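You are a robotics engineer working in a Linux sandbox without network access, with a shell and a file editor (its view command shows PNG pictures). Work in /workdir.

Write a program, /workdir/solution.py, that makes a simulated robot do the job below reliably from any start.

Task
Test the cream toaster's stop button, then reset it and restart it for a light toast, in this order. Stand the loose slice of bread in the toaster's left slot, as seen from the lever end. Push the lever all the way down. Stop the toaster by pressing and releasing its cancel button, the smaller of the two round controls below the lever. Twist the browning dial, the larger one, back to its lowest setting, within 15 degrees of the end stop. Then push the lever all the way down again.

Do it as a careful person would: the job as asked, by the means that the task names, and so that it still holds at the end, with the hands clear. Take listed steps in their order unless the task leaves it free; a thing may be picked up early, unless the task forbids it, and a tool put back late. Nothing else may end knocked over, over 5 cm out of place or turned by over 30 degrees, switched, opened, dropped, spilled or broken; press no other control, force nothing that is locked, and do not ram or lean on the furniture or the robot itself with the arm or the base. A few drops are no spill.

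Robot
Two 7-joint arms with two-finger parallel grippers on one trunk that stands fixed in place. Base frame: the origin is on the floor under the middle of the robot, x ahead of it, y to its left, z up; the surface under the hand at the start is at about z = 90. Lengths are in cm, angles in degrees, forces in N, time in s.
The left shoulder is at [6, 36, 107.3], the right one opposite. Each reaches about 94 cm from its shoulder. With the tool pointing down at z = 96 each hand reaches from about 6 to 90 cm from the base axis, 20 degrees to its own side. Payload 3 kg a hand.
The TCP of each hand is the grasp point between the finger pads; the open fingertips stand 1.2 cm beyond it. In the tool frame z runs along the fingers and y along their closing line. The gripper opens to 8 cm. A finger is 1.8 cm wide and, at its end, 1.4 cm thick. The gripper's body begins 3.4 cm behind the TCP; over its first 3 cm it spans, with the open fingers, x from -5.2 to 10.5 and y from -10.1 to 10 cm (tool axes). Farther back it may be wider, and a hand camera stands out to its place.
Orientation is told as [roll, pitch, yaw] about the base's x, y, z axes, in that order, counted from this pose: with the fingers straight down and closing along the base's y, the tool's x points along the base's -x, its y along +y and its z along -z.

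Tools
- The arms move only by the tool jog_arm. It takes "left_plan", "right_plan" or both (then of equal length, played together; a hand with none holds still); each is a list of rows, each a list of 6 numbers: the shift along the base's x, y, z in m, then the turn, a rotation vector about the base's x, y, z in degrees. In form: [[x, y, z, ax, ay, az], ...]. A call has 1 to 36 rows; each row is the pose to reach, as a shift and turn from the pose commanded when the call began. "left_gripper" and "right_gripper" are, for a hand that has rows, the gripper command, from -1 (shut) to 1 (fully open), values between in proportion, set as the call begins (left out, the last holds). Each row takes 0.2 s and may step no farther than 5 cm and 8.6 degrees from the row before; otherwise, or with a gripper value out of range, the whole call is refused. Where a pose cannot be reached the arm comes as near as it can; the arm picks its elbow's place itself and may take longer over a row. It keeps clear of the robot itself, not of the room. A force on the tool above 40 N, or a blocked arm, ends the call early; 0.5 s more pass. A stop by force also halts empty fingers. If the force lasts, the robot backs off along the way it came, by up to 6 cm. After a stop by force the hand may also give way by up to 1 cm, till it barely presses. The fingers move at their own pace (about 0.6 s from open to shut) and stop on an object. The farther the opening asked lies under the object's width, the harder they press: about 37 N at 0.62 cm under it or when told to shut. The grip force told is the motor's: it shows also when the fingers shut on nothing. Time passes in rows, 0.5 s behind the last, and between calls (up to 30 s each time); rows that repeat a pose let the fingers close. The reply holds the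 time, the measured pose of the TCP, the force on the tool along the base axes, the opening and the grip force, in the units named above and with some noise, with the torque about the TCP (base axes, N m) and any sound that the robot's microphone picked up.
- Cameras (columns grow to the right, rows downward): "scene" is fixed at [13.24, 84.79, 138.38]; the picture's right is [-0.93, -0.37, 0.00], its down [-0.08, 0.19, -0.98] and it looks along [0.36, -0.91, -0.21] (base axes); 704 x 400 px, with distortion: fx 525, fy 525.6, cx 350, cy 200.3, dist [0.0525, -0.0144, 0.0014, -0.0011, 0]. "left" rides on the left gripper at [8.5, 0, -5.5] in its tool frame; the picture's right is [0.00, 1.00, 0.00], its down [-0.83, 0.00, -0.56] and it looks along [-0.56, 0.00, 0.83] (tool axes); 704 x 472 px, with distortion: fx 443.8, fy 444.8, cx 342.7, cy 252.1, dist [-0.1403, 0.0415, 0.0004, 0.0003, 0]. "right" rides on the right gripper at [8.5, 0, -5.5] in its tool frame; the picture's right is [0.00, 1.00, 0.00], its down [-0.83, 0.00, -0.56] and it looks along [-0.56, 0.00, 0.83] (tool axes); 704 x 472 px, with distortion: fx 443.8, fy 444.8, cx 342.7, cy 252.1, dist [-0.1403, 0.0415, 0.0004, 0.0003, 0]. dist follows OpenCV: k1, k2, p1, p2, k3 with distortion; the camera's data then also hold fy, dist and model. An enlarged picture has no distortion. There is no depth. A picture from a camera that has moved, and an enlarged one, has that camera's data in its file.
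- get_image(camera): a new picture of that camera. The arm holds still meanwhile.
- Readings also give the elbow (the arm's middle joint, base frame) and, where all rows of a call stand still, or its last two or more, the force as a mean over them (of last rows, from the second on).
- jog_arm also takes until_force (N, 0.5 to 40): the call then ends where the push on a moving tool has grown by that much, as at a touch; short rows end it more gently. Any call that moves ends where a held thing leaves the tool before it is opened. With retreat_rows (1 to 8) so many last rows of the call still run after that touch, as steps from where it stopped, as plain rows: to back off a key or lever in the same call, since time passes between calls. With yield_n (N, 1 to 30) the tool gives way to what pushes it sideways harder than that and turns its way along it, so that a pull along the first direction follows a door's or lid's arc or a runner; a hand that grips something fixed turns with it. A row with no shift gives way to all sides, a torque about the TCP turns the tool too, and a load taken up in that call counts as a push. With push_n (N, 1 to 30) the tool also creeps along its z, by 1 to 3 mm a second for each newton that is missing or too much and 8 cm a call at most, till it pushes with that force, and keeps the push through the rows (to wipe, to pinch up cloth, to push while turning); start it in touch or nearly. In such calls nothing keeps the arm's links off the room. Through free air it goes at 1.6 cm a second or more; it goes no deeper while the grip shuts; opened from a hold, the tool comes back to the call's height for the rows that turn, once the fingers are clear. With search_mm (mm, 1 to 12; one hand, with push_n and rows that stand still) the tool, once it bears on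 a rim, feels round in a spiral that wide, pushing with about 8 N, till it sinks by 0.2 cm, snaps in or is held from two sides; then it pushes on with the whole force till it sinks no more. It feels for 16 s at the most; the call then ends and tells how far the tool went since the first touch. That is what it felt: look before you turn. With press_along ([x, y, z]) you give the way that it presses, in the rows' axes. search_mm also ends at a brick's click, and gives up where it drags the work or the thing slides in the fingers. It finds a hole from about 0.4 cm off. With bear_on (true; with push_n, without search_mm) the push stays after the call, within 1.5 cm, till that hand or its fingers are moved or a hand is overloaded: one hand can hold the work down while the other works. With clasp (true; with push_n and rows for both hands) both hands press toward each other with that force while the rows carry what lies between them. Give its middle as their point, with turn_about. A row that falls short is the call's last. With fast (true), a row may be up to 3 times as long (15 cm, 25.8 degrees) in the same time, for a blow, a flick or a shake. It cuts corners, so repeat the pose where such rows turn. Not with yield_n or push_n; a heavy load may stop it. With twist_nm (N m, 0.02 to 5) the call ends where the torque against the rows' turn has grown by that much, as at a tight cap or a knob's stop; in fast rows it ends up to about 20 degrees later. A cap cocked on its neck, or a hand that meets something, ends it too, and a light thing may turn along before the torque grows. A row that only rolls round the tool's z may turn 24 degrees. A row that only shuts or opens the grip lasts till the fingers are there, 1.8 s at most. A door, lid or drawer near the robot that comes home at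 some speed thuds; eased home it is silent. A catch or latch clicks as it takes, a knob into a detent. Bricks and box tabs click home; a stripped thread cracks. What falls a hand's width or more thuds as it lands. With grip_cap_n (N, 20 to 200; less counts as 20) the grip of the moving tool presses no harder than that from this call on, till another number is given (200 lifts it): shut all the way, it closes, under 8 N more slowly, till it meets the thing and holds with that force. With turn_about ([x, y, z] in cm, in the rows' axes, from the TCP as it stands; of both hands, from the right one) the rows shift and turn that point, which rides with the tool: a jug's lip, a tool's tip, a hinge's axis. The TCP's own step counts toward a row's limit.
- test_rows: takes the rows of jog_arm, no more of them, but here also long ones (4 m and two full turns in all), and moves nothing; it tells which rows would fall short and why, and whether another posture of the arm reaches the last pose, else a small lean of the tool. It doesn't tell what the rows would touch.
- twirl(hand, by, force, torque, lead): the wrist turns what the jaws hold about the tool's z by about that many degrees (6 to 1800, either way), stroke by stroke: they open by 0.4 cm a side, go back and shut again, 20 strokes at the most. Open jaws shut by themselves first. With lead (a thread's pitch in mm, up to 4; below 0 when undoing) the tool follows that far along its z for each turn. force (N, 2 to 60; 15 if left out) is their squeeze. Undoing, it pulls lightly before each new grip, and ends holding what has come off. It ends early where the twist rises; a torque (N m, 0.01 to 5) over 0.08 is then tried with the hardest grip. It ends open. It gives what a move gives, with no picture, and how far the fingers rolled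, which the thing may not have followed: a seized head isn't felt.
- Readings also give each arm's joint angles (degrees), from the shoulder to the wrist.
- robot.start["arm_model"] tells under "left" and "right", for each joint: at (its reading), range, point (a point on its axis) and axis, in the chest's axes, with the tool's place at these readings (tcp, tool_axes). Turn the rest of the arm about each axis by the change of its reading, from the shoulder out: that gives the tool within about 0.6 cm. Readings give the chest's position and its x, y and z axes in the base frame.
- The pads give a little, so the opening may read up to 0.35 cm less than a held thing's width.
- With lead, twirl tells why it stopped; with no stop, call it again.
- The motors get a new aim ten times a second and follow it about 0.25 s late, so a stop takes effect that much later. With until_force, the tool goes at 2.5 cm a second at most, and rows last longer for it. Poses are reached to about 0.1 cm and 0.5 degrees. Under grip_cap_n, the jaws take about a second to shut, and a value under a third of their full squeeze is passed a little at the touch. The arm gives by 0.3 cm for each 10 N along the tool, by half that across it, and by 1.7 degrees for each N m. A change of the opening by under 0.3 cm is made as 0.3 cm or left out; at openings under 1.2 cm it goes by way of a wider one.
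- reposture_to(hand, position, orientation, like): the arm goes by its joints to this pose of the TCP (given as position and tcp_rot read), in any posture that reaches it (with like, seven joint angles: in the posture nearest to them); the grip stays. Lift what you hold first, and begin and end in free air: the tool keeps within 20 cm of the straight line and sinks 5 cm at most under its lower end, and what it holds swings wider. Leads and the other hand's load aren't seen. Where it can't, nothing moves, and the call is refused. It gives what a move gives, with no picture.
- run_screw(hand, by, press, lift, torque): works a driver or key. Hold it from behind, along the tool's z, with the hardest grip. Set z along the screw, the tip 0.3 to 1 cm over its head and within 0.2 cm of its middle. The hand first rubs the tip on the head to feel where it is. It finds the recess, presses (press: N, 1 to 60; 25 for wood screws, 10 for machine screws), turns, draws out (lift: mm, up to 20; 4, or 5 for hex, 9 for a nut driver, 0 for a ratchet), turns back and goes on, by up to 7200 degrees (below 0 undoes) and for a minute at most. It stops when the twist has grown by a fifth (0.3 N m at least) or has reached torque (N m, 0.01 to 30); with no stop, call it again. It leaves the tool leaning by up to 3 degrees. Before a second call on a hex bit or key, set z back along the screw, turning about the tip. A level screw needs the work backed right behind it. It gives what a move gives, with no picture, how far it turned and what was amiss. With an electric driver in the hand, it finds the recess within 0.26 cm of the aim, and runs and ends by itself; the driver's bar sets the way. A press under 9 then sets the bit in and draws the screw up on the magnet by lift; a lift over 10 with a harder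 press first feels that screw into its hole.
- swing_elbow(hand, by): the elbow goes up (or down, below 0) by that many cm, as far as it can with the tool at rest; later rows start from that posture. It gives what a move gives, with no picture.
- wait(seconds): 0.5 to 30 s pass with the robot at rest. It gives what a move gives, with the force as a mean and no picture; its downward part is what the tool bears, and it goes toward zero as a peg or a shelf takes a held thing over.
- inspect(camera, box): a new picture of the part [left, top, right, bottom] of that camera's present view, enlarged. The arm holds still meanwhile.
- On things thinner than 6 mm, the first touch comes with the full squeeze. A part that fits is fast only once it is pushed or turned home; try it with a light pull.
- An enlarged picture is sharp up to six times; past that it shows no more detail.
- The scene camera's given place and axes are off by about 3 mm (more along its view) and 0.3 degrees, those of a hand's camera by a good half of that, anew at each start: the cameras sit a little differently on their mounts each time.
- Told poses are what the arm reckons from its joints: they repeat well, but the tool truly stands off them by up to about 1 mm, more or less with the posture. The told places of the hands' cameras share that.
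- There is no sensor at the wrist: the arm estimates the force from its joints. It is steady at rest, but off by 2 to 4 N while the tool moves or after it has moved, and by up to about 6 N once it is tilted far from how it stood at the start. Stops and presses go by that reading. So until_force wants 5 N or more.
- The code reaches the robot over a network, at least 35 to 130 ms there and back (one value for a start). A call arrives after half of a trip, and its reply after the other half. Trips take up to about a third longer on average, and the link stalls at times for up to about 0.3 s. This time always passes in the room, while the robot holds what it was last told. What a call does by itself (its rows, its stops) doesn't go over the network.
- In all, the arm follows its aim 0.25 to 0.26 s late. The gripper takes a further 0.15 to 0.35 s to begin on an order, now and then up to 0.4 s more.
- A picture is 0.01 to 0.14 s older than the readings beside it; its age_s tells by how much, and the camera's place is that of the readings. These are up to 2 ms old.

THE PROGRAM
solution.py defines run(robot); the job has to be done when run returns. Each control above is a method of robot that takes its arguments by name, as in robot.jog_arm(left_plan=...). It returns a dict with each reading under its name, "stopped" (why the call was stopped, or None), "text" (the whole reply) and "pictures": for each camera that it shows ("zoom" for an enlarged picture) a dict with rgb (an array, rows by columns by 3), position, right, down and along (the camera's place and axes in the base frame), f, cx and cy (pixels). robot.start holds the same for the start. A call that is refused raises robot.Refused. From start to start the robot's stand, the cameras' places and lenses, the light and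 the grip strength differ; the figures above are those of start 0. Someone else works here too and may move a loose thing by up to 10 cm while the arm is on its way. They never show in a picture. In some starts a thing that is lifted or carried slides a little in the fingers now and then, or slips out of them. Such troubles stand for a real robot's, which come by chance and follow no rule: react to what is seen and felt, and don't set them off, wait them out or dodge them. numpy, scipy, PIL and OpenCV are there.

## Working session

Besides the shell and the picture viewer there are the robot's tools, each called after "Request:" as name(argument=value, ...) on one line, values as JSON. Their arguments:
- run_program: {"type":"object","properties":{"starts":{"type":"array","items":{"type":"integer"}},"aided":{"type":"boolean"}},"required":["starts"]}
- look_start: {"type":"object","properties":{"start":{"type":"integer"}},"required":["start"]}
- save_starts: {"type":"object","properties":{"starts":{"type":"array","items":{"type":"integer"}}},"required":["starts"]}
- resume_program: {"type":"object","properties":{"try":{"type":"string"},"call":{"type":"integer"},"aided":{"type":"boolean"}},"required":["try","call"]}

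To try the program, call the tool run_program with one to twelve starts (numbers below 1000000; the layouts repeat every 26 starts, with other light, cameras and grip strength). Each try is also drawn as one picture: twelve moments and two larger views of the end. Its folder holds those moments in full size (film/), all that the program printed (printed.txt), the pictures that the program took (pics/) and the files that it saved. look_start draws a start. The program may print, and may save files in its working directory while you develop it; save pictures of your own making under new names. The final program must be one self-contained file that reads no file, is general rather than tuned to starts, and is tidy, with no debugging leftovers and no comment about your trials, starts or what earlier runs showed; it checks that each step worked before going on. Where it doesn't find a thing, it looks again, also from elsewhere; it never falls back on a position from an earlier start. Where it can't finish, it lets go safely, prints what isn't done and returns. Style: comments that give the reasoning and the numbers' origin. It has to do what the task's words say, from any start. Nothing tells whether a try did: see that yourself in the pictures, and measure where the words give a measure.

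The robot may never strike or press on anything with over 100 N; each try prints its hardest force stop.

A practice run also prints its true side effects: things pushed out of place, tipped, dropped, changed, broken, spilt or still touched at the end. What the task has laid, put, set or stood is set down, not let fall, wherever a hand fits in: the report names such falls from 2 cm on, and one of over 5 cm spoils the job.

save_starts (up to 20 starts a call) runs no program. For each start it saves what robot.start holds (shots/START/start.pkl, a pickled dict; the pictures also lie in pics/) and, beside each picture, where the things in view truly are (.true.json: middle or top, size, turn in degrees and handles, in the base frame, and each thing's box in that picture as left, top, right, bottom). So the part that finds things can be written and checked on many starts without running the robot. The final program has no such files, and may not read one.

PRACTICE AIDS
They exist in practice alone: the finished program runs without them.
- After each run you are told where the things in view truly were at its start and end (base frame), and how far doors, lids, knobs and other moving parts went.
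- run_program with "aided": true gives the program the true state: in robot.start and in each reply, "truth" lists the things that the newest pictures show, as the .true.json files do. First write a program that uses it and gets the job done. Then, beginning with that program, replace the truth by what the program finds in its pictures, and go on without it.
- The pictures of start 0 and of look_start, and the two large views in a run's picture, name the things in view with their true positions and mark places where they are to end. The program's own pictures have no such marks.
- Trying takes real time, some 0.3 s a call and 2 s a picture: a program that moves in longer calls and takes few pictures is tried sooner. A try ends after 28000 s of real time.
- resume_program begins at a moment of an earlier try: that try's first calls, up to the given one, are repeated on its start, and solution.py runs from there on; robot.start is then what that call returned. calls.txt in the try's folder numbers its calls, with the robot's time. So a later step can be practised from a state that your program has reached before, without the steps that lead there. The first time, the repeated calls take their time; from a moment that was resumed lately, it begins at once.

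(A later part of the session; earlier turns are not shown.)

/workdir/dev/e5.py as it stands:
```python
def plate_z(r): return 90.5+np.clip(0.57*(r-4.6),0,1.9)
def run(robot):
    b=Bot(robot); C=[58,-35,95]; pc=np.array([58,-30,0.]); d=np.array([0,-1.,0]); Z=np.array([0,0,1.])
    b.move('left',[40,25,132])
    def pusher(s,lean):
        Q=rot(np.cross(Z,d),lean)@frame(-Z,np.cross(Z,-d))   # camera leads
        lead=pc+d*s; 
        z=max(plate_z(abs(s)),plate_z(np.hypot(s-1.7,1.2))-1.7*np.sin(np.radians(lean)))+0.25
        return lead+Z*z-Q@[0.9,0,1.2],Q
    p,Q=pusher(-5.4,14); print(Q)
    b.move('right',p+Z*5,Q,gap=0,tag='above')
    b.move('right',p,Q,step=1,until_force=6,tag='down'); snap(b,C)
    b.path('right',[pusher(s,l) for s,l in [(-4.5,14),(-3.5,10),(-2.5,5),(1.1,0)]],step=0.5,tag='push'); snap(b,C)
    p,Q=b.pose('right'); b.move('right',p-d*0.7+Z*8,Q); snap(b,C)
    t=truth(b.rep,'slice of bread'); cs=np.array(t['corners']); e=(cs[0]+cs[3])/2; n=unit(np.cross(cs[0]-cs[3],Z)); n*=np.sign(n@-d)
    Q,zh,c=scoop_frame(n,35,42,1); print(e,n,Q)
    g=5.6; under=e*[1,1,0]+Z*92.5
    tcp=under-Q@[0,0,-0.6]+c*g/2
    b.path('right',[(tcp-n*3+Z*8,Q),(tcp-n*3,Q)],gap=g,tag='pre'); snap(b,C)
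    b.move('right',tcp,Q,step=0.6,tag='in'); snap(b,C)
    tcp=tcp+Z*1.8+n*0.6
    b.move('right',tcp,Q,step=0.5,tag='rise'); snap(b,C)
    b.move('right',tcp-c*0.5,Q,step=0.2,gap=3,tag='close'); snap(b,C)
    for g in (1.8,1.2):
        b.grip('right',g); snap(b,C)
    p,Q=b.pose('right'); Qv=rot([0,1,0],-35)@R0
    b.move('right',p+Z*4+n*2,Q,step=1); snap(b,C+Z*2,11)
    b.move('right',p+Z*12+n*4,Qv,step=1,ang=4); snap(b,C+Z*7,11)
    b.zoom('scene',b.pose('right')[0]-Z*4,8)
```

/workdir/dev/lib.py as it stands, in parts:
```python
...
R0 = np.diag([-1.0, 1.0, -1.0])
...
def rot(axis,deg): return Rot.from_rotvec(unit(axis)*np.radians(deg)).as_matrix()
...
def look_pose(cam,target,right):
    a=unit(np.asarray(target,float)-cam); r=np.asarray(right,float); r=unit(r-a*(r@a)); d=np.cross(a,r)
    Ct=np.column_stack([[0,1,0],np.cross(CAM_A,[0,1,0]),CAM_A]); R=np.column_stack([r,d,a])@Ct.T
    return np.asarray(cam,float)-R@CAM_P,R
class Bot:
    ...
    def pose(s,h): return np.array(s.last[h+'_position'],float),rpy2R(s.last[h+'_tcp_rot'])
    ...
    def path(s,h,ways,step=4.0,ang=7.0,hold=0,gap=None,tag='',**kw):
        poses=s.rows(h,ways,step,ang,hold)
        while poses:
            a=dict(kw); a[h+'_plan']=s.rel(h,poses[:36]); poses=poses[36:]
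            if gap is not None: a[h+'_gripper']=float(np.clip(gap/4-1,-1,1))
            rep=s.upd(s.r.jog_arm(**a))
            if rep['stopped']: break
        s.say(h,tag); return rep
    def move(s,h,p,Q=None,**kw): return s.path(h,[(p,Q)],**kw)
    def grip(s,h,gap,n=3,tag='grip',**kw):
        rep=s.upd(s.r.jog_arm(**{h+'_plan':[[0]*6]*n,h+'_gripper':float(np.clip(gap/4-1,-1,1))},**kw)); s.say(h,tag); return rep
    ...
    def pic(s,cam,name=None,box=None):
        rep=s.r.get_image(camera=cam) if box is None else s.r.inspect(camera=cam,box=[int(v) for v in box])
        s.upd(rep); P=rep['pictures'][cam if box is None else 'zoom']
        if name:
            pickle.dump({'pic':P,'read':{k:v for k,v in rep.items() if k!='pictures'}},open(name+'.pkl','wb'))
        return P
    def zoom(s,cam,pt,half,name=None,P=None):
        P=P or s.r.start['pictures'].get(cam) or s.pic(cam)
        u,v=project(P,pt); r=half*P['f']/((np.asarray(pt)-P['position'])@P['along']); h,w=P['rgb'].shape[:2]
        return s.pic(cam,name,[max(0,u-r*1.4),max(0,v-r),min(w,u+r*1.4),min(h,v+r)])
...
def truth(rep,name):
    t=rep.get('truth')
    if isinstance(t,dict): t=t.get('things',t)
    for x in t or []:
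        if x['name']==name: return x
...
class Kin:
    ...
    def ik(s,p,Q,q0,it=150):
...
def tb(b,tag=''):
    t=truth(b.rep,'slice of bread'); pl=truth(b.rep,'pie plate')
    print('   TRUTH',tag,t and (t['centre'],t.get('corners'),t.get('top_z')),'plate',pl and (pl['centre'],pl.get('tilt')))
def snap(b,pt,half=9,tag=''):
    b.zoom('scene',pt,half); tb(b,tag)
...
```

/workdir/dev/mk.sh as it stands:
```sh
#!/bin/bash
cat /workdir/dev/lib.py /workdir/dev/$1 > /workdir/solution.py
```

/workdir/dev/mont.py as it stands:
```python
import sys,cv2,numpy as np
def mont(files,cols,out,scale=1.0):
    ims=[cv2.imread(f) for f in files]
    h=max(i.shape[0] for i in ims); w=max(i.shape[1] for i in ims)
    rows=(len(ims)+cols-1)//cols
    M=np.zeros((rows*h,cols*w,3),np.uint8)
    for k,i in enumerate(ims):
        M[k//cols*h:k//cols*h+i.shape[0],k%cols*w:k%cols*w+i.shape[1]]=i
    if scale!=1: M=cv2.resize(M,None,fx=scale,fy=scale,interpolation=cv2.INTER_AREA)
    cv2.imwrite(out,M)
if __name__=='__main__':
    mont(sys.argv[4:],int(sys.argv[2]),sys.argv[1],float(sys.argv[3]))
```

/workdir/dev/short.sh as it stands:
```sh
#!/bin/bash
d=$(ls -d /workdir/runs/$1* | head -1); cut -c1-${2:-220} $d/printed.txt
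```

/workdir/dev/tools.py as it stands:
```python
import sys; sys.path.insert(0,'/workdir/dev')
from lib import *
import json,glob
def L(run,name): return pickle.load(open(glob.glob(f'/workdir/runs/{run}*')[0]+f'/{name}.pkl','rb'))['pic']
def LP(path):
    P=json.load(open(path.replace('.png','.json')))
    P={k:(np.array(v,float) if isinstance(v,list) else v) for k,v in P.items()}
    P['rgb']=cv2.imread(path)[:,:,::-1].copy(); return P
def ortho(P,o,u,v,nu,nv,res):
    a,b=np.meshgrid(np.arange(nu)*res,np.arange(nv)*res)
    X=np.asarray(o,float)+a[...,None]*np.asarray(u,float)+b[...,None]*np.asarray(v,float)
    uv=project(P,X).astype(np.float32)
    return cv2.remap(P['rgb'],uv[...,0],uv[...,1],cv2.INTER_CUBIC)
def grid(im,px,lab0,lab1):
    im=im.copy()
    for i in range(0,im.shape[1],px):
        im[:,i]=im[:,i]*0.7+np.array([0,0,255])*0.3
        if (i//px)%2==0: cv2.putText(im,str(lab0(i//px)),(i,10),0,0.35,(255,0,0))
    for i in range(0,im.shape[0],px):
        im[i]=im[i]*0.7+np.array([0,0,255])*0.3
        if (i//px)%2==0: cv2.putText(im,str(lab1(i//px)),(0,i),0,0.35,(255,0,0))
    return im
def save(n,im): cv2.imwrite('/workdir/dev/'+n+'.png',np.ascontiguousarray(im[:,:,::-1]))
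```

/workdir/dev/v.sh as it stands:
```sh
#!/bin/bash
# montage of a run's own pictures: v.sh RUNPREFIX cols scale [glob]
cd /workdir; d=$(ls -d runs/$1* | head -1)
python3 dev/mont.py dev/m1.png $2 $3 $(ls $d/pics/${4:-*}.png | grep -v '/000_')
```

View /workdir/dev/m1.png

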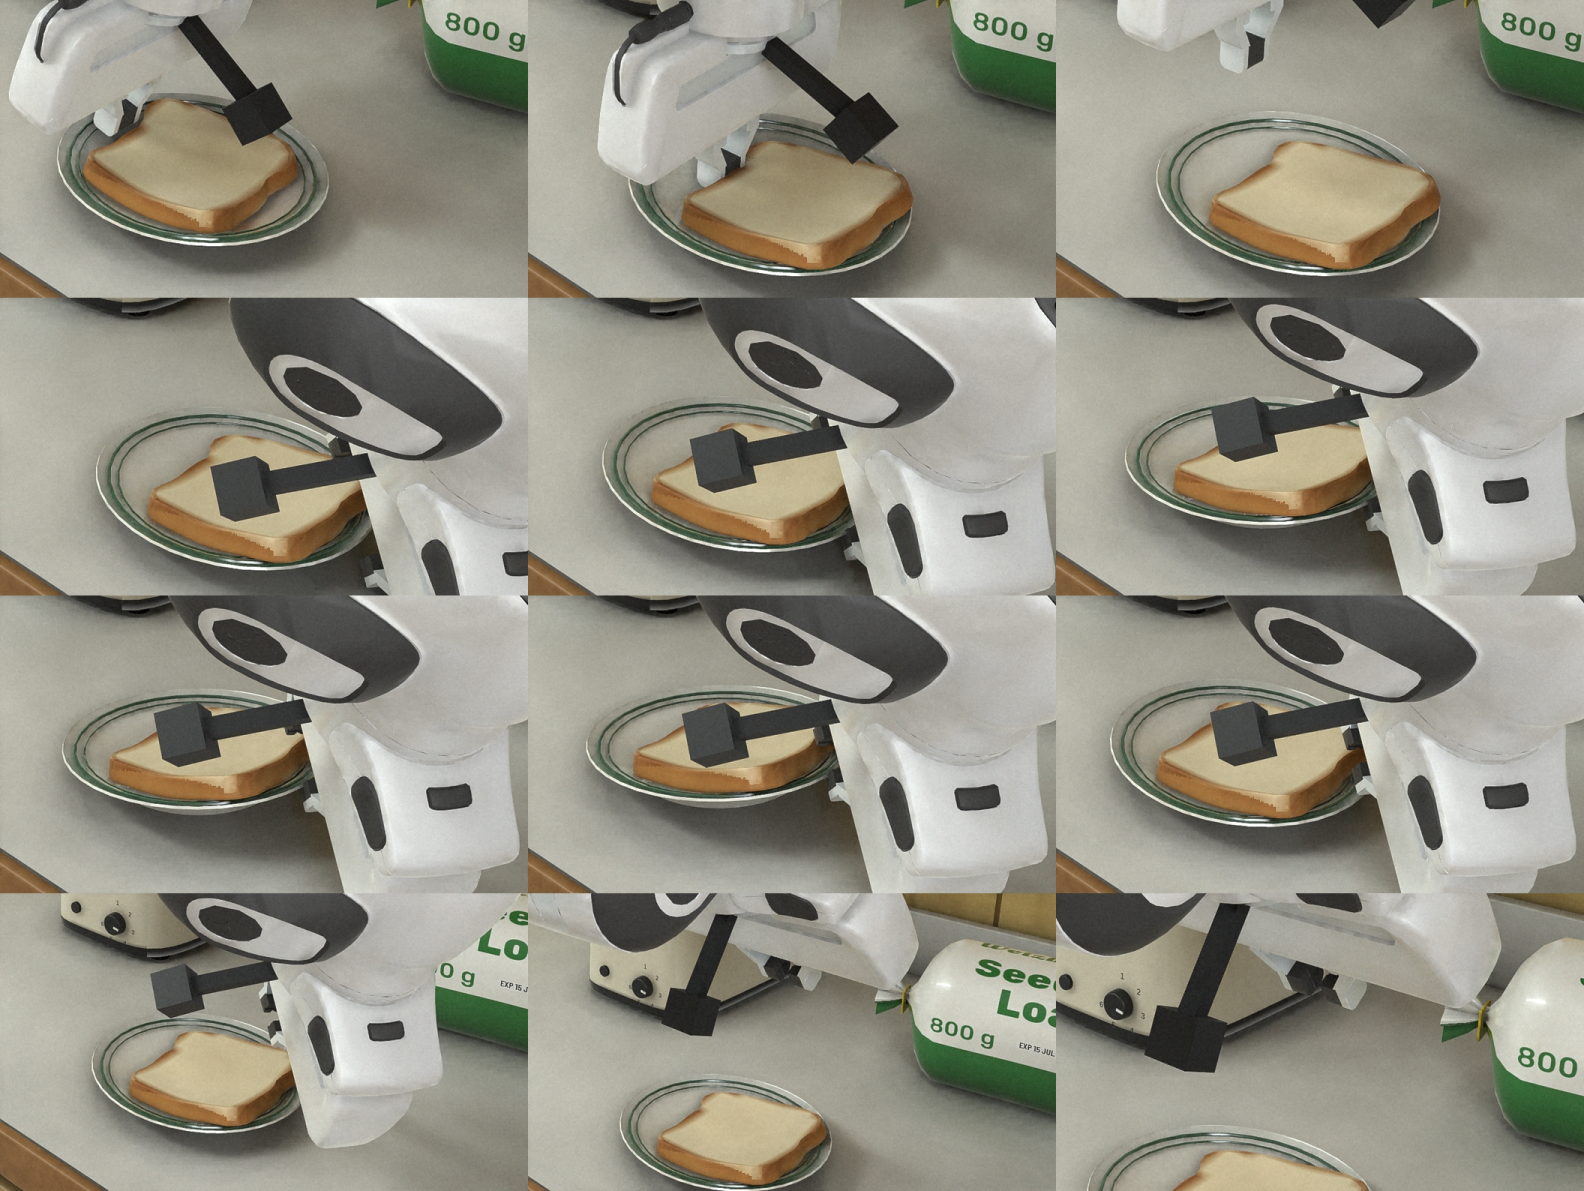

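```bash
cd /workdir; dev/short.sh 007 | head -16
```

```text
[] t=1.6 l p=[40.05, 25.03, 131.91] r=[-0.1, 0.0, 0.0] F=[0.4, 0.1, -0.9] gap=8.02 gf=0.0 q=[22, -32, -3, 113, -1, 99, 19]  
[[ 0.   -1.    0.  ]
 [-0.97  0.    0.24]
 [-0.24  0.   -0.97]]
[above] t=4.7 r p=[57.95, -23.99, 98.2] r=[0.1, -14.1, 90.2] F=[0.2, -0.1, 0.9] gap=0.0 gf=33.2 q=[12, 3, -2, 129, 19, 47, -94]  
[down] t=7.2 r p=[58.0, -24.04, 93.25] r=[0.1, -14.1, 89.9] F=[0.7, -0.3, 1.4] gap=0.0 gf=32.8 q=[12, 8, -2, 131, 22, 40, -97]  
   TRUTH  ([57.9, -30.0, 91.7], [[62.8, -34.6, 92.1], [61.8, -24.5, 92.0], [52.3, -26.2, 92.0], [53.0, -34.8, 92.0]], 92.9) plate ([58.0, -30.0, 91.2], 0)
[push] t=10.8 r p=[58.03, -30.26, 92.01] r=[-0.3, -0.1, 90.0] F=[1.1, 1.0, 4.0] gap=0.0 gf=33.6 q=[13, 9, -7, 132, 2, 39, -85]  
   TRUTH  ([57.8, -35.9, 91.9], [[62.8, -40.3, 92.5], [62.4, -31.1, 91.5], [52.3, -31.7, 91.5], [52.6, -40.3, 92.8]], 93.8) plate ([58.1, -33.6, 91.2], 0)
[] t=12.0 r p=[57.99, -29.43, 99.92] r=[-0.2, 0.2, 89.9] F=[-0.2, 0.1, 0.8] gap=0.0 gf=33.3 q=[13, 1, -6, 129, 0, 50, -82]  
   TRUTH  ([57.8, -35.9, 91.9], [[62.8, -40.3, 92.5], [62.5, -31.0, 91.5], [52.3, -31.7, 91.5], [52.6, -40.3, 92.8]], 93.8) plate ([58.1, -33.6, 91.2], 0)
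[ 57.7  -40.3   92.65] [-0.  1. -0.] [[-0.82  0.43  0.38]
 [ 0.57  0.61  0.55]
 [ 0.    0.67 -0.74]]
[pre] t=16.8 r p=[59.15, -41.31, 93.85] r=[42.2, 0.1, -35.0] F=[-0.4, -1.2, 0.7] gap=5.62 gf=0.0 q=[1, 8, -15, 135, 69, 44, -33]  
   TRUTH  ([57.9, -35.4, 91.9], [[63.0, -39.7, 92.4], [62.5, -30.4, 91.5], [52.3, -31.3, 91.5], [52.7, -39.9, 92.7]], 93.7) plate ([58.1, -33.2, 91.2], 0)
```

```bash
cd /workdir; python3 - <<'E'
s=open('dev/e5.py').read()
s=s.replace("90.5+np.clip(0.57*(r-4.6),0,1.9)","90.95+np.clip(0.52*(r-5.0),0,1.45)").replace("+0.25\n","+0.3\n")
s=s.replace("def run(robot):","def snap(b,pt,half=9):\n    b.zoom('left',pt,half,P=b.PL); tb(b)\ndef run(robot):")
s=s.replace("b.move('left',[40,25,132])","b.move('left',*look_pose([52,0,115],[58,-35,94],[1,0,0])); b.PL=b.pic('left')")
open('dev/e5.py','w').write(s)
E
dev/mk.sh e5.py
```

```text
(no output)
```

Request:
run_program(starts=[1], aided=true)

```text
start 1: the program ran to its end; ended at 35 s after 26 calls; force stops 0; side effects: bread is still touched; toaster lever was not taken as far as it goes; picture: runs/008_start1/film.png
truly, at the start (base frame, cm): slice of bread middle [57.9, -30.0, 91.7]; toaster lever middle [83.1, -5.0, 102.6], slid to -0.0 (shut 0.0, open 7.6); toaster cancel button middle [72.5, -2.0, 93.8], slid to -0.0 (shut 0.0, open 0.2); toaster browning dial middle [72.2, -8.0, 93.8], turned to 100.0 degrees (shut 0.0, open 250.0); pie plate middle [58.0, -30.0, 91.2], turned -90.0 degrees; kernel cup middle [56.4, 20.2, 93.0], turned -120.0 degrees; bag of bread middle [87.7, -45.2, 96.3], turned -80.0 degrees
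truly, at the end (base frame, cm): slice of bread middle [59.0, -34.2, 102.6]; toaster cancel button middle [72.5, -2.0, 93.8], slid to -0.0 (shut 0.0, open 0.2); toaster browning dial middle [72.2, -8.0, 93.8], turned to 100.0 degrees (shut 0.0, open 250.0); pie plate middle [58.0, -30.0, 91.2], turned -90.0 degrees; bag of bread middle [87.7, -45.2, 96.3], turned -80.0 degrees; toaster middle [86.2, -5.0, 99.5], turned -90.0 degrees; kernel cup middle [56.4, 20.2, 93.0], turned -120.0 degrees; pan cupboard drawer middle [64.4, -10.2, 74.7], slid to 0.0 (shut 0.0, open 37.4); juice glass middle [35.0, -64.0, 94.8], turned -90.0 degrees
truly, parts that move: toaster lever slides from 0 (shut) to 76 (open) mm: -0 at the start, -0 to -0 on the way, -0 at the end; toaster cancel button slides from 0 (shut) to 2 (open) mm: -0 at the start, -0 to -0 on the way, -0 at the end; toaster browning dial turns from 0 (shut) to 250 (open) degrees: 100 at the start, 100 to 100 on the way, 100 at the end; pan cupboard drawer slides from 0 (shut) to 374 (open) mm: 0 at the start, 0 to 0 on the way, 0 at the end
3.5], [62.3, -31.1, 91.5], [52.2, -31.1, 92.3], [52.1, -39.9, 93.4]], 94.3) plate ([58.0, -30.0, 91.2], 0)
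[ 56.95 -40.25  93.45] [ 0.07  1.   -0.  ] [[-0.78  0.47  0.42]
 [ 0.63  0.58  0.52]
 [ 0.    0.67 -0.74]]
[pre] t=18.2 r p=[58.34, -41.37, 93.99] r=[42.3, 0.3, -39.2] F=[1.3, -1.5, 1.9] gap=5.62 gf=0.1 q=[2, 6, -15, 137, 72, 41, -32]  
   TRUTH  ([57.4, -35.6, 92.6], [[61.8, -40.6, 93.4], [61.8, -30.6, 91.7], [52.2, -31.1, 92.3], [52.1, -39.9, 93.3]], 94.3) plate ([58.0, -30.0, 91.2], 0)
[in] t=20.0 r p=[58.5, -38.31, 93.88] r=[41.8, 0.0, -39.2] F=[0.8, -0.9, 0.7] gap=5.62 gf=0.0 q=[4, 5, -12, 138, 74, 37, -31]  
   TRUTH  ([57.4, -35.6, 92.6], [[61.8, -40.6, 93.4], [61.8, -30.6, 91.7], [52.2, -31.1, 92.3], [52.1, -39.9, 93.3]], 94.3) plate ([58.0, -30.0, 91.2], 0)
[rise] t=21.4 r p=[58.57, -37.74, 95.69] r=[41.8, 0.0, -39.2] F=[0.5, -0.8, 1.4] gap=5.62 gf=0.3 q=[5, 2, -12, 139, 72, 37, -27]  
   TRUTH  ([57.4, -35.3, 92.8], [[62.0, -40.1, 93.5], [61.9, -30.4, 91.7], [52.3, -30.8, 92.3], [52.0, -39.2, 94.4]], 95.6) plate ([58.0, -30.0, 91.2], 0)
[close] t=22.6 r p=[58.31, -37.92, 95.44] r=[42.3, 0.0, -39.2] F=[1.2, -0.3, 1.1] gap=3.04 gf=0.0 q=[4, 2, -12, 139, 73, 38, -29]  
   TRUTH  ([57.6, -34.9, 92.9], [[62.4, -39.4, 93.8], [62.4, -30.4, 91.5], [52.3, -30.7, 92.2], [52.4, -38.9, 94.9]], 96.1) plate ([58.0, -30.0, 91.2], 0)
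[grip] t=28.6 r p=[58.27, -38.01, 95.43] r=[42.3, 0.0, -39.2] F=[1.0, -0.6, 1.2] gap=1.82 gf=0.4 q=[4, 2, -12, 139, 72, 38, -29]  
   TRUTH  ([57.7, -34.7, 93.0], [[62.6, -39.1, 94.0], [61.9, -29.6, 91.7], [52.3, -30.7, 92.2], [52.7, -38.7, 95.1]], 96.4) plate ([58.0, -30.0, 91.2], 0)
[grip] t=30.1 r p=[58.27, -38.01, 95.42] r=[42.3, -0.1, -39.2] F=[1.1, -0.5, 1.3] gap=1.22 gf=0.1 q=[4, 2, -12, 139, 73, 38, -29]  
   TRUTH  ([57.8, -34.6, 93.1], [[62.6, -39.0, 94.3], [61.9, -29.6, 91.7], [52.3, -30.7, 92.2], [52.8, -38.6, 95.4]], 96.6) plate ([58.0, -30.0, 91.2], 0)
[] t=31.7 r p=[58.42, -36.01, 99.41] r=[42.2, -0.1, -39.2] F=[0.1, -1.2, 1.0] gap=1.22 gf=0.3 q=[6, -3, -11, 140, 67, 37, -20]  
   TRUTH  ([58.0, -33.9, 95.5], [[62.7, -37.5, 97.7], [62.7, -30.7, 92.2], [52.3, -32.1, 92.6], [52.9, -36.3, 99.4]], 100.4) plate ([58.0, -30.0, 91.2], 0)
[] t=35.3 r p=[58.62, -34.05, 107.5] r=[-0.4, -34.8, 0.4] F=[0.2, -0.4, 0.3] gap=1.22 gf=0.2 q=[-8, -15, 11, 148, 3, 12, 0]  
   TRUTH  ([59.0, -34.1, 102.6], [[64.9, -34.5, 100.8], [64.9, -33.5, 100.8], [52.9, -33.7, 105.2], [52.9, -34.9, 105.2]], 108.6) plate ([58.0, -30.0, 91.2], 0)
```

```bash
cd /workdir; dev/v.sh 008 3 0.7 '*zoom'; dev/short.sh 008 170| head -11
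```

```text
[] t=3.3 l p=[53.34, -9.93, 113.63] r=[4.9, -25.1, -85.0] F=[1.5, 1.6, -2.1] gap=8.02 gf=0.1 q=[33, 7, 9, 108, 17, 45, -52]  
[[ 0.   -1.    0.  ]
 [-0.97  0.    0.24]
 [-0.24  0.   -0.97]]
[above] t=6.5 r p=[57.94, -23.95, 98.38] r=[0.1, -13.9, 90.1] F=[0.5, -0.1, 1.4] gap=0.0 gf=32.6 q=[12, 3, -2, 129, 19, 47, -93]  
[down] t=9.0 r p=[58.07, -24.1, 93.41] r=[-0.2, -14.2, 89.9] F=[0.4, -0.4, 2.0] gap=0.0 gf=32.9 q=[12, 8, -2, 131, 22, 40, -97]  
   TRUTH  ([57.9, -30.0, 91.7], [[62.8, -34.6, 92.1], [61.8, -24.5, 92.0], [52.3, -26.2, 92.0], [53.0, -34.8, 92.0]], 92.9) plate ([58.0, -30.0, 91.2], 0)
[push] t=12.2 r p=[58.03, -30.14, 92.44] r=[0.0, -0.1, 90.2] F=[0.1, 0.5, 0.9] gap=0.0 gf=33.0 q=[13, 8, -6, 132, 2, 40, -85]  
   TRUTH  ([57.4, -35.7, 92.6], [[62.4, -31.2, 91.6], [52.3, -31.1, 92.3], [51.8, -39.6, 93.4], [61.8, -40.7, 93.6]], 94.4) plate ([58.0, -30.0, 91.2], 0)
[] t=13.4 r p=[57.96, -29.42, 100.39] r=[0.0, 0.0, 90.2] F=[1.7, 0.8, 0.2] gap=0.0 gf=33.1 q=[13, 0, -6, 128, 0, 51, -83]  
   TRUTH  ([57.4, -35.6, 92.6], [[61.8, -40.6, 93.5], [62.3, -31.1, 91.5], [52.2, -31.1, 92.3], [52.1, -39.9, 93.4]], 94.3) plate ([58.0, -30.0, 91.2], 0)
```

View /workdir/dev/m1.png

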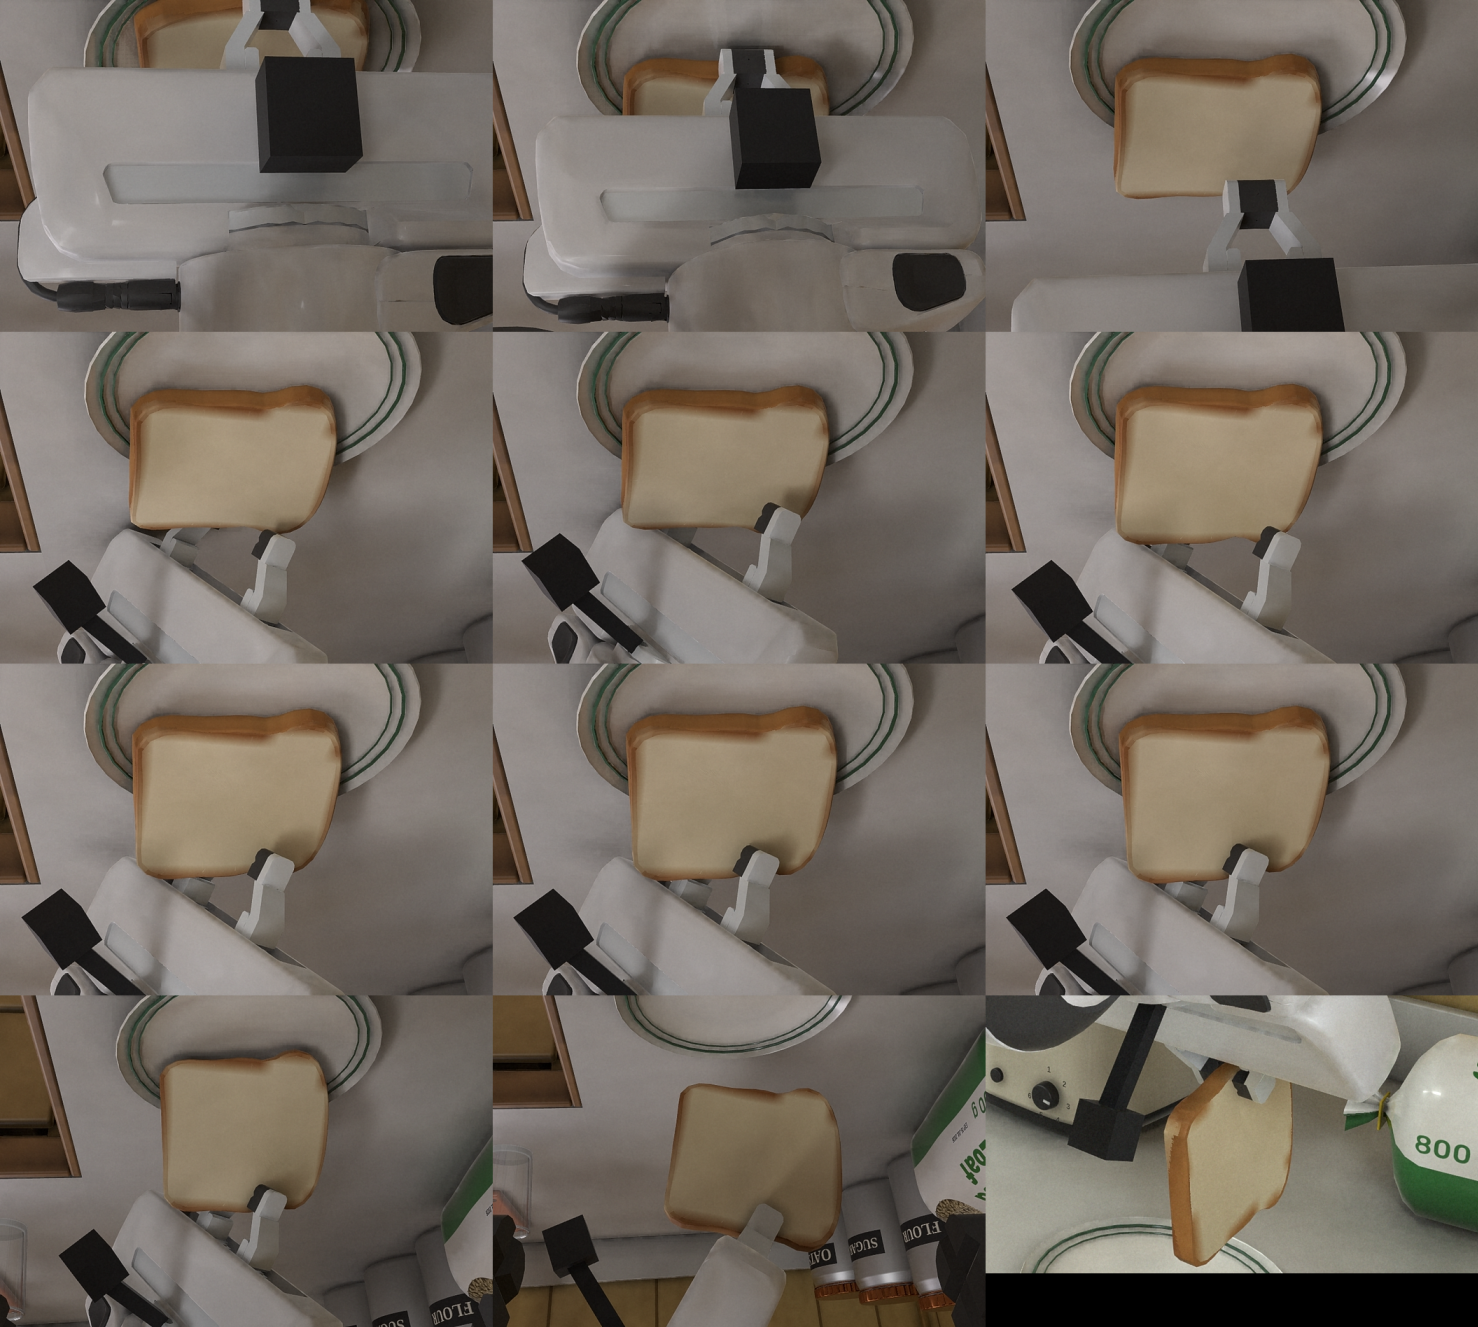

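```bash
cd /workdir; cat > dev/reach.py <<'E'
from tools import *
st=pickle.load(open('/workdir/shots/1/start.pkl','rb'))
K={h:Kin(st,h) for h in('left','right')}
def show(tag,h,p,Q):
    q,e,pts=K[h].ik(np.array(p,float),Q,K[h].at)
    print(tag,h[0],np.round(p,1),'err %.2f'%e,np.round(q).astype(int),'wrist',np.round(pts[4]),'d %.1f'%np.linalg.norm(pts[4]-pts[0]))
if __name__=='__main__':
  for fx,fy in[(72.8,-5),(67.8,-15)]:
    for phi in(22,28,35):
        for z in(119.5,110.5): show(f'slot {phi}','right',[fx+11,fy+2.75,z],rot([0,1,0],-phi)@R0)
    for h in('right','left'):
        for phi in(30,45):
            for z in(108.5,100): show(f'lever {phi}',h,[fx-2.5,fy,z],rot([0,1,0],-phi)@R0)
        for psi in(-22,0,22): show(f'dial {psi}',h,[fx-1.6,fy-3,94],rot([1,0,0],psi)@rot([0,1,0],-42)@R0)
E
cd dev; python3 reach.py
```

```text
slot 22 r [ 83.8  -2.2 119.5] err 2.95 [ 28  56 -11  22   0  81  24] wrist [ 66.  -7. 134.] d 71.9
slot 22 r [ 83.8  -2.2 110.5] err 0.18 [ 28  60 -10  27   0  73  25] wrist [ 68.  -6. 127.] d 71.9
slot 28 r [ 83.8  -2.2 119.5] err 1.10 [ 30  53 -14  29   0  72  24] wrist [ 66.  -6. 133.] d 71.9
slot 28 r [ 83.8  -2.2 110.5] err 0.00 [ 24  47   2  51 -16  57  31] wrist [ 67.  -7. 125.] d 70.4
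slot 35 r [ 83.8  -2.2 119.5] err 0.00 [ 25  45   3  45 -19  59  32] wrist [ 66.  -7. 132.] d 71.0
slot 35 r [ 83.8  -2.2 110.5] err 0.00 [ 25  42   0  63 -20  45  36] wrist [ 66.  -7. 123.] d 68.5
lever 30 r [ 70.3  -5.  108.5] err 0.00 [ 22  17   5 103 -26  36  45] wrist [ 55. -11. 123.] d 56.8
lever 30 r [ 70.3  -5.  100. ] err 0.00 [ 31  23  -5 107 -27  25  48] wrist [ 55. -12. 115.] d 55.2
lever 45 r [ 70.3  -5.  108.5] err 0.00 [ 32  15  -7 109 -50  21  68] wrist [ 53. -13. 121.] d 54.3
lever 45 r [ 70.3  -5.  100. ] err 0.00 [ 57  26 -36 112 -44   8  72] wrist [ 54. -13. 113.] d 53.1
dial -22 r [71.2 -8.  94. ] err 0.00 [ 38  30 -13 105 -67  31  75] wrist [ 56. -11. 110.] d 55.8
dial 0 r [71.2 -8.  94. ] err 0.00 [ 58  34 -39 115 -21   0  53] wrist [ 53. -15. 106.] d 51.9
dial 22 r [71.2 -8.  94. ] err 0.00 [ 22  30   4 118  13 -15  19] wrist [ 51. -14. 102.] d 50.4
lever 30 l [ 70.3  -5.  108.5] err 0.00 [ 41  27  -8  88 -20  42  47] wrist [ 55.   1. 123.] d 61.9
lever 30 l [ 70.3  -5.  100. ] err 0.00 [ 46  32 -14  93 -18  32  49] wrist [ 55.   2. 115.] d 60.3
lever 45 l [ 70.3  -5.  108.5] err 0.00 [ 56  26 -25  97 -35  26  64] wrist [ 53.   3. 120.] d 58.9
lever 45 l [ 70.3  -5.  100. ] err 0.00 [ 68  37 -41 101 -21  14  60] wrist [ 53.   3. 112.] d 57.4
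dial -22 l [71.2 -8.  94. ] err 0.00 [ 55  43 -22  99  16  -4  36] wrist [ 52.   1. 102.] d 58.2
dial 0 l [71.2 -8.  94. ] err 0.00 [ 66  46 -37  94 -10  15  55] wrist [ 54.  -1. 106.] d 60.2
dial 22 l [71.2 -8.  94. ] err 0.00 [ 56  46 -23  82 -41  41  63] wrist [ 54.  -5. 109.] d 63.8
slot 22 r [ 78.8 -12.2 119.5] err 0.00 [ 15  28   7  68 -12  64  24] wrist [ 64. -16. 136.] d 67.3
slot 22 r [ 78.8 -12.2 110.5] err 0.00 [ 15  28   5  81 -12  51  26] wrist [ 64. -16. 127.] d 64.1
slot 28 r [ 78.8 -12.2 119.5] err 0.00 [ 15  24   6  77 -15  54  26] wrist [ 62. -16. 134.] d 65.3
slot 28 r [ 78.8 -12.2 110.5] err 0.00 [ 16  25   4  87 -16  42  29] wrist [ 62. -16. 125.] d 62.2
slot 35 r [ 78.8 -12.2 119.5] err 0.00 [ 15  21   6  84 -19  43  30] wrist [ 61. -17. 132.] d 63.1
slot 35 r [ 78.8 -12.2 110.5] err 0.00 [ 18  23   1  93 -22  32  34] wrist [ 61. -17. 123.] d 60.3
lever 30 r [ 65.3 -15.  108.5] err 0.00 [  7   3  14 123 -23  28  38] wrist [ 49. -20. 123.] d 48.3
lever 30 r [ 65.3 -15.  100. ] err 0.00 [ 15  10   3 126 -33  18  48] wrist [ 50. -21. 115.] d 46.8
lever 45 r [ 65.3 -15.  108.5] err 0.00 [ -2   2  18 127 -59  14  70] wrist [ 49. -23. 121.] d 46.5
lever 45 r [ 65.3 -15.  100. ] err 0.00 [  6  11  10 124 -87  12  97] wrist [ 51. -24. 115.] d 47.7
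dial -22 r [ 66.2 -18.   94. ] err 0.00 [ 12  17   8 122 -88  30  86] wrist [ 52. -21. 111.] d 48.6
dial 0 r [ 66.2 -18.   94. ] err 0.00 [ -20   21   34  122 -100   17  102] wrist [ 54. -27. 111.] d 48.7
dial 22 r [ 66.2 -18.   94. ] err 0.00 [-16  25  37 135  19 -23   0] wrist [ 46. -22. 103.] d 42.6
lever 30 l [ 65.3 -15.  108.5] err 0.00 [ 51  32 -10  79 -20  49  55] wrist [ 51.  -8. 124.] d 64.7
lever 30 l [ 65.3 -15.  100. ] err 0.00 [ 57  37 -18  85 -16  39  56] wrist [ 51.  -8. 115.] d 63.0
lever 45 l [ 65.3 -15.  108.5] err 0.00 [ 65  31 -27  89 -32  34  69] wrist [ 48.  -7. 121.] d 61.8
lever 45 l [ 65.3 -15.  100. ] err 0.00 [ 77  42 -42  93 -18  23  66] wrist [ 48.  -7. 112.] d 60.4
dial -22 l [ 66.2 -18.   94. ] err 0.00 [ 74  51 -36  91  25   3  44] wrist [ 48.  -8. 102.] d 60.9
dial 0 l [ 66.2 -18.   94. ] err 0.00 [ 73  52 -39  84  -9  25  62] wrist [ 49. -10. 107.] d 63.3
dial 22 l [ 66.2 -18.   94. ] err 0.00 [ 60  53 -17  68 -40  53  65] wrist [ 50. -15. 109.] d 67.4
```

```bash
cd /workdir; cat > dev/e6.py <<'E'
def run(robot):
    b=Bot(robot); fx,fy=72.8,-5.0; Z=np.array([0,0,1.])
    def tilt(phi): return rot([0,1,0],-phi)@R0
    b.move('left',*look_pose([66,22,128],[83,-3,112],[1,0.6,0])); PL=b.pic('left')
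    def snap(): b.zoom('left',[82,-3,112],11,P=PL); tb(b)
    b.path('right',[([62,-25,121],tilt(36)),([83.5,fy+2.75,119.3],tilt(36))],step=3,tag='over'); snap(); b.pic('right')
    for z,phi in[(116,32),(113.5,28),(112,26),(111,26),(110.6,26)]:
        b.move('right',[83.8,fy+2.75,z],tilt(phi),step=1,until_force=6,tag='down'); snap()
    b.pic('right')
    b.grip('right',3.5); snap()
    b.move('right',[79,fy+2.75,117],tilt(30)); snap()
    b.move('right',[65,fy,112],tilt(55),gap=0); b.pic('right')
    b.move('right',[fx-1.95,fy,109],tilt(55),step=1,until_force=8,tag='above lever'); b.pic('right')
    for z in (108,107,105,103,101.5,100.8,100.4,100.0):
        r=b.move('right',[fx-1.95,fy,z],tilt(55),step=1,hold=3,until_force=25,tag='lever'); 
        if r['stopped']: break
    b.zoom('scene',[fx,fy,102],12); print(truth(b.rep,'toaster lever'))
    b.move('right',b.pose('right')[0]+[-3,0,2],step=1);b.zoom('scene',[fx,fy,102],12); print(truth(b.rep,'toaster lever')); snap()
E
dev/mk.sh e6.py
```

```text
(no output)
```

Request:
resume_program(try="runs/008_start1", call=26, aided=true)

```text
start 1: the program ran to its end; ended at 72 s after 38 calls; force stops 0; side effects: none; picture: runs/009_start1/film.png
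truly, at the start (base frame, cm): slice of bread middle [57.9, -30.0, 91.7]; toaster lever middle [83.1, -5.0, 102.6], slid to -0.0 (shut 0.0, open 7.6); toaster cancel button middle [72.5, -2.0, 93.8], slid to -0.0 (shut 0.0, open 0.2); toaster browning dial middle [72.2, -8.0, 93.8], turned to 100.0 degrees (shut 0.0, open 250.0); pie plate middle [58.0, -30.0, 91.2], turned -90.0 degrees; kernel cup middle [56.4, 20.2, 93.0], turned -120.0 degrees; bag of bread middle [87.7, -45.2, 96.3], turned -80.0 degrees
truly, at the end (base frame, cm): slice of bread middle [60.0, -19.3, 91.7]; toaster lever middle [83.1, -5.0, 95.1], slid to 7.54 (shut 0.0, open 7.6); toaster cancel button middle [72.5, -2.0, 93.8], slid to -0.0 (shut 0.0, open 0.2); toaster browning dial middle [72.2, -8.0, 93.8], turned to 100.0 degrees (shut 0.0, open 250.0); toaster middle [86.2, -5.0, 99.5], turned -90.0 degrees; pan cupboard drawer middle [64.4, -10.2, 74.7], slid to 0.0 (shut 0.0, open 37.4); pie plate middle [58.0, -30.0, 91.2], turned -90.0 degrees; kernel cup middle [56.4, 20.2, 93.0], turned -120.0 degrees; toaster cord middle [103.1, -15.9, 93.7]; toaster plug middle [105.8, -20.0, 107.0], turned -90.0 degrees; corn popper plug middle [105.8, 31.0, 106.0], turned -90.0 degrees
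truly, parts that move: toaster lever slides from 0 (shut) to 76 (open) mm: -0 at the start, -0 to 75.4 on the way, 75.4 at the end; toaster cancel button slides from 0 (shut) to 2 (open) mm: -0 at the start, -0 to -0 on the way, -0 at the end; toaster browning dial turns from 0 (shut) to 250 (open) degrees: 100 at the start, 100 to 100 on the way, 100 at the end; pan cupboard drawer slides from 0 (shut) to 374 (open) mm: 0 at the start, 0 to 0 on the way, 0 at the end; popper hood turns from 0 (shut) to 105 (open) degrees: -0 at the start, -0 to -0 on the way, -0 at the end; popper switch slides from 0 (shut) to 2 (open) mm: -0 at the start, -0 to -0 on the way, -0 at the end
-2.31, 110.66] r=[0.3, -26.0, -0.1] F=[1.6, -1.5, 0.4] gap=3.53 gf=0.1 q=[14, 52, 25, 45, -34, 64, 35]  
   TRUTH  ([60.0, -19.3, 91.7], [[66.4, -21.5, 91.2], [61.7, -13.0, 91.0], [53.2, -18.1, 91.2], [57.3, -25.1, 94.2]], 95.1) plate ([58.0, -30.0, 91.2], 0)
[] t=51.7 r p=[79.05, -2.15, 116.96] r=[0.0, -30.0, -0.1] F=[1.0, -1.6, 1.2] gap=3.53 gf=0.0 q=[11, 35, 26, 65, -34, 58, 41]  
   TRUTH  ([60.0, -19.3, 91.7], [[66.4, -21.5, 91.2], [61.7, -13.0, 91.0], [53.2, -18.1, 91.2], [57.3, -25.1, 94.2]], 95.1) plate ([58.0, -30.0, 91.2], 0)
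[] t=53.2 r p=[64.94, -5.0, 111.99] r=[-0.1, -54.9, 0.2] F=[1.4, -2.8, 0.1] gap=0.0 gf=31.8 q=[13, 5, 15, 118, -78, 24, 93]  
[above lever] t=57.2 r p=[70.9, -5.0, 109.01] r=[-0.2, -54.8, 0.3] F=[1.0, -2.9, 0.1] gap=0.0 gf=32.9 q=[13, 16, 14, 108, -82, 23, 93]  
[lever] t=59.0 r p=[70.8, -5.07, 108.06] r=[0.4, -55.2, -0.8] F=[1.3, -2.5, 0.2] gap=0.0 gf=31.6 q=[13, 17, 13, 108, -84, 23, 96]  
[lever] t=60.5 r p=[70.89, -4.95, 107.15] r=[0.1, -55.1, -0.1] F=[2.1, -3.1, 4.1] gap=0.0 gf=32.2 q=[13, 18, 13, 108, -86, 23, 98]  
[lever] t=62.5 r p=[70.81, -4.99, 105.18] r=[0.1, -55.3, 0.0] F=[1.0, -3.2, 6.7] gap=0.0 gf=32.3 q=[14, 19, 12, 108, -90, 23, 102]  
[lever] t=64.6 r p=[70.81, -4.94, 103.16] r=[-0.3, -55.3, 0.3] F=[0.7, -2.8, 8.1] gap=0.0 gf=31.9 q=[15, 21, 12, 108, -94, 23, 106]  
[lever] t=66.4 r p=[70.86, -5.08, 101.18] r=[-0.2, -54.7, 0.2] F=[-0.1, -3.0, 3.8] gap=0.0 gf=31.5 q=[15, 23, 11, 107, -96, 23, 108]  
[lever] t=67.7 r p=[70.92, -5.01, 100.58] r=[-0.2, -54.7, 0.2] F=[1.9, -2.8, 1.0] gap=0.0 gf=32.0 q=[15, 23, 11, 107, -97, 23, 109]  
[lever] t=69.0 r p=[70.78, -5.03, 100.5] r=[0.5, -55.0, -0.3] F=[1.8, -3.0, 0.3] gap=0.0 gf=32.0 q=[15, 23, 11, 107, -99, 23, 111]  
[lever] t=70.4 r p=[70.91, -5.02, 100.21] r=[-0.7, -55.2, 0.6] F=[1.2, -3.3, 4.6] gap=0.0 gf=32.0 q=[15, 24, 11, 107, -99, 24, 111]  
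{'name': 'toaster lever', 'centre': [83.1, -5.0, 95.1], 'handles': [[71.2, -5.0, 98.8]], 'moves': 'slides', 'axis': [0.0, 0.0, -1.0], 'now': 7.51, 'shut_open': [0.0, 7.6]}
[] t=71.8 r p=[67.86, -5.0, 101.85] r=[-0.8, -55.1, 0.7] F=[2.7, -2.8, 0.4] gap=0.0 gf=32.1 q=[16, 18, 12, 113, -98, 24, 111]  
{'name': 'toaster lever', 'centre': [83.1, -5.0, 95.1], 'handles': [[71.2, -5.0, 98.8]], 'moves': 'slides', 'axis': [0.0, 0.0, -1.0], 'now': 7.54, 'shut_open': [0.0, 7.6]}
   TRUTH  ([60.0, -19.3, 91.7], [[66.4, -21.5, 91.2], [61.7, -13.0, 91.0], [53.2, -18.1, 91.2], [57.3, -25.1, 94.2]], 95.1) plate ([58.0, -30.0, 91.2], 0)
```

```bash
cd /workdir; dev/short.sh 009 200 | head -4; grep -n -i -E "click|thud|sound|slip|left the" runs/009*/printed.txt | cut -c1-400; cat runs/009*/calls.txt | sed -n 24,30p
```

```text
[] t=37.8 l p=[71.53, 13.59, 127.12] r=[1.1, -28.1, -57.0] F=[0.1, 0.9, -1.4] gap=8.02 gf=0.0 q=[17, 12, -3, 82, 20, 66, -47]  
[over] t=41.8 r p=[83.43, -2.26, 119.36] r=[0.1, -36.0, -0.2] F=[1.4, -2.7, 1.2] gap=1.22 gf=0.0 q=[14, 44, 24, 49, -38, 59, 38]  heard: thud
   TRUTH  ([60.0, -19.3, 91.7], [[66.4, -21.5, 91.2], [61.7, -13.0, 91.0], [53.2, -18.1, 91.2], [57.3, -25.1, 94.2]], 95.1) plate None
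[down] t=43.8 r p=[83.88, -2.22, 115.95] r=[0.1, -32.2, -0.1] F=[1.5, -1.6, 2.0] gap=1.22 gf=0.1 q=[14, 48, 24, 47, -36, 61, 37]  
2:[over] t=41.8 r p=[83.43, -2.26, 119.36] r=[0.1, -36.0, -0.2] F=[1.4, -2.7, 1.2] gap=1.22 gf=0.0 q=[14, 44, 24, 49, -38, 59, 38]  heard: thud
24 35.3 s jog_arm
25 35.4 s inspect
26 35.4 s inspect
27 37.8 s jog_arm
28 37.8 s get_image
29 41.8 s jog_arm
30 41.8 s inspect
```

View /workdir/runs/009_start1/film.png

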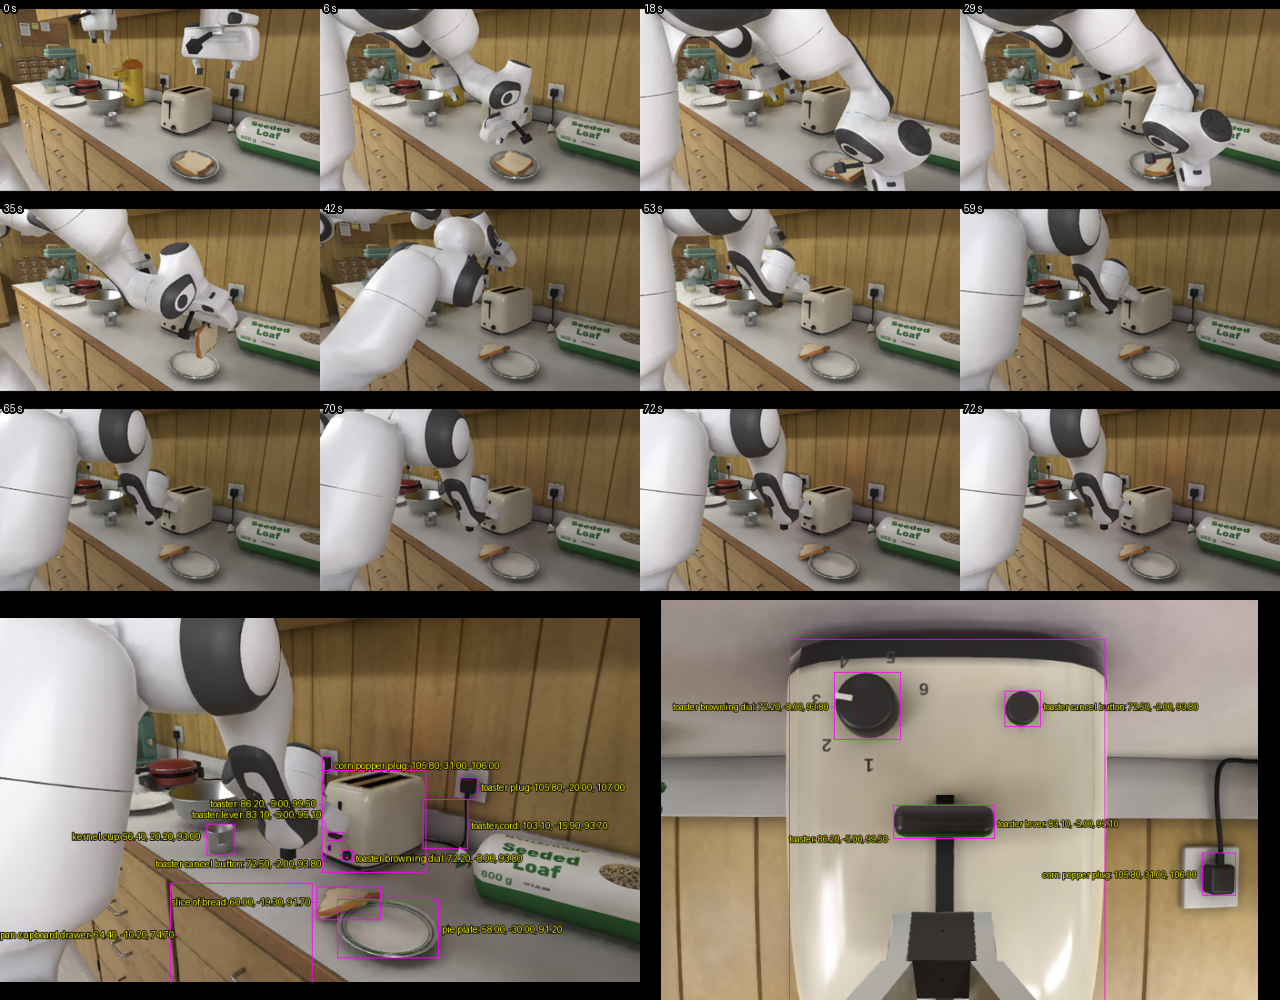

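```bash
cd /workdir; cat > dev/e7.py <<'E'
def run(robot):
    b=Bot(robot); fx,fy=72.8,-5.0; Z=np.array([0,0,1.])
    def tilt(phi): return rot([0,1,0],-phi)@R0
    b.move('left',*look_pose([66,22,128],[83,-3,112],[1,0.6,0])); PL=b.pic('left')
    def snap(): b.zoom('left',[82,-3,112],11,P=PL); tb(b)
    b.grip('right',0.85,n=5); tb(b)
    b.path('right',[([62,-25,121],tilt(36)),([83.5,fy+2.75,119.3],tilt(36))],step=3,tag='over'); snap(); b.pic('right')
    for z,phi in[(116,32),(113.5,28),(112,26),(111,26),(110.6,26)]:
        b.move('right',[83.8,fy+2.75,z],tilt(phi),step=1,until_force=6,tag='down'); snap()
    b.pic('right')
    b.grip('right',3.5); snap()
    b.move('right',[79,fy+2.75,117],tilt(30)); snap()
    b.zoom('left',[84,-3,111],5,P=PL)
E
dev/mk.sh e7.py
```

```text
(no output)
```

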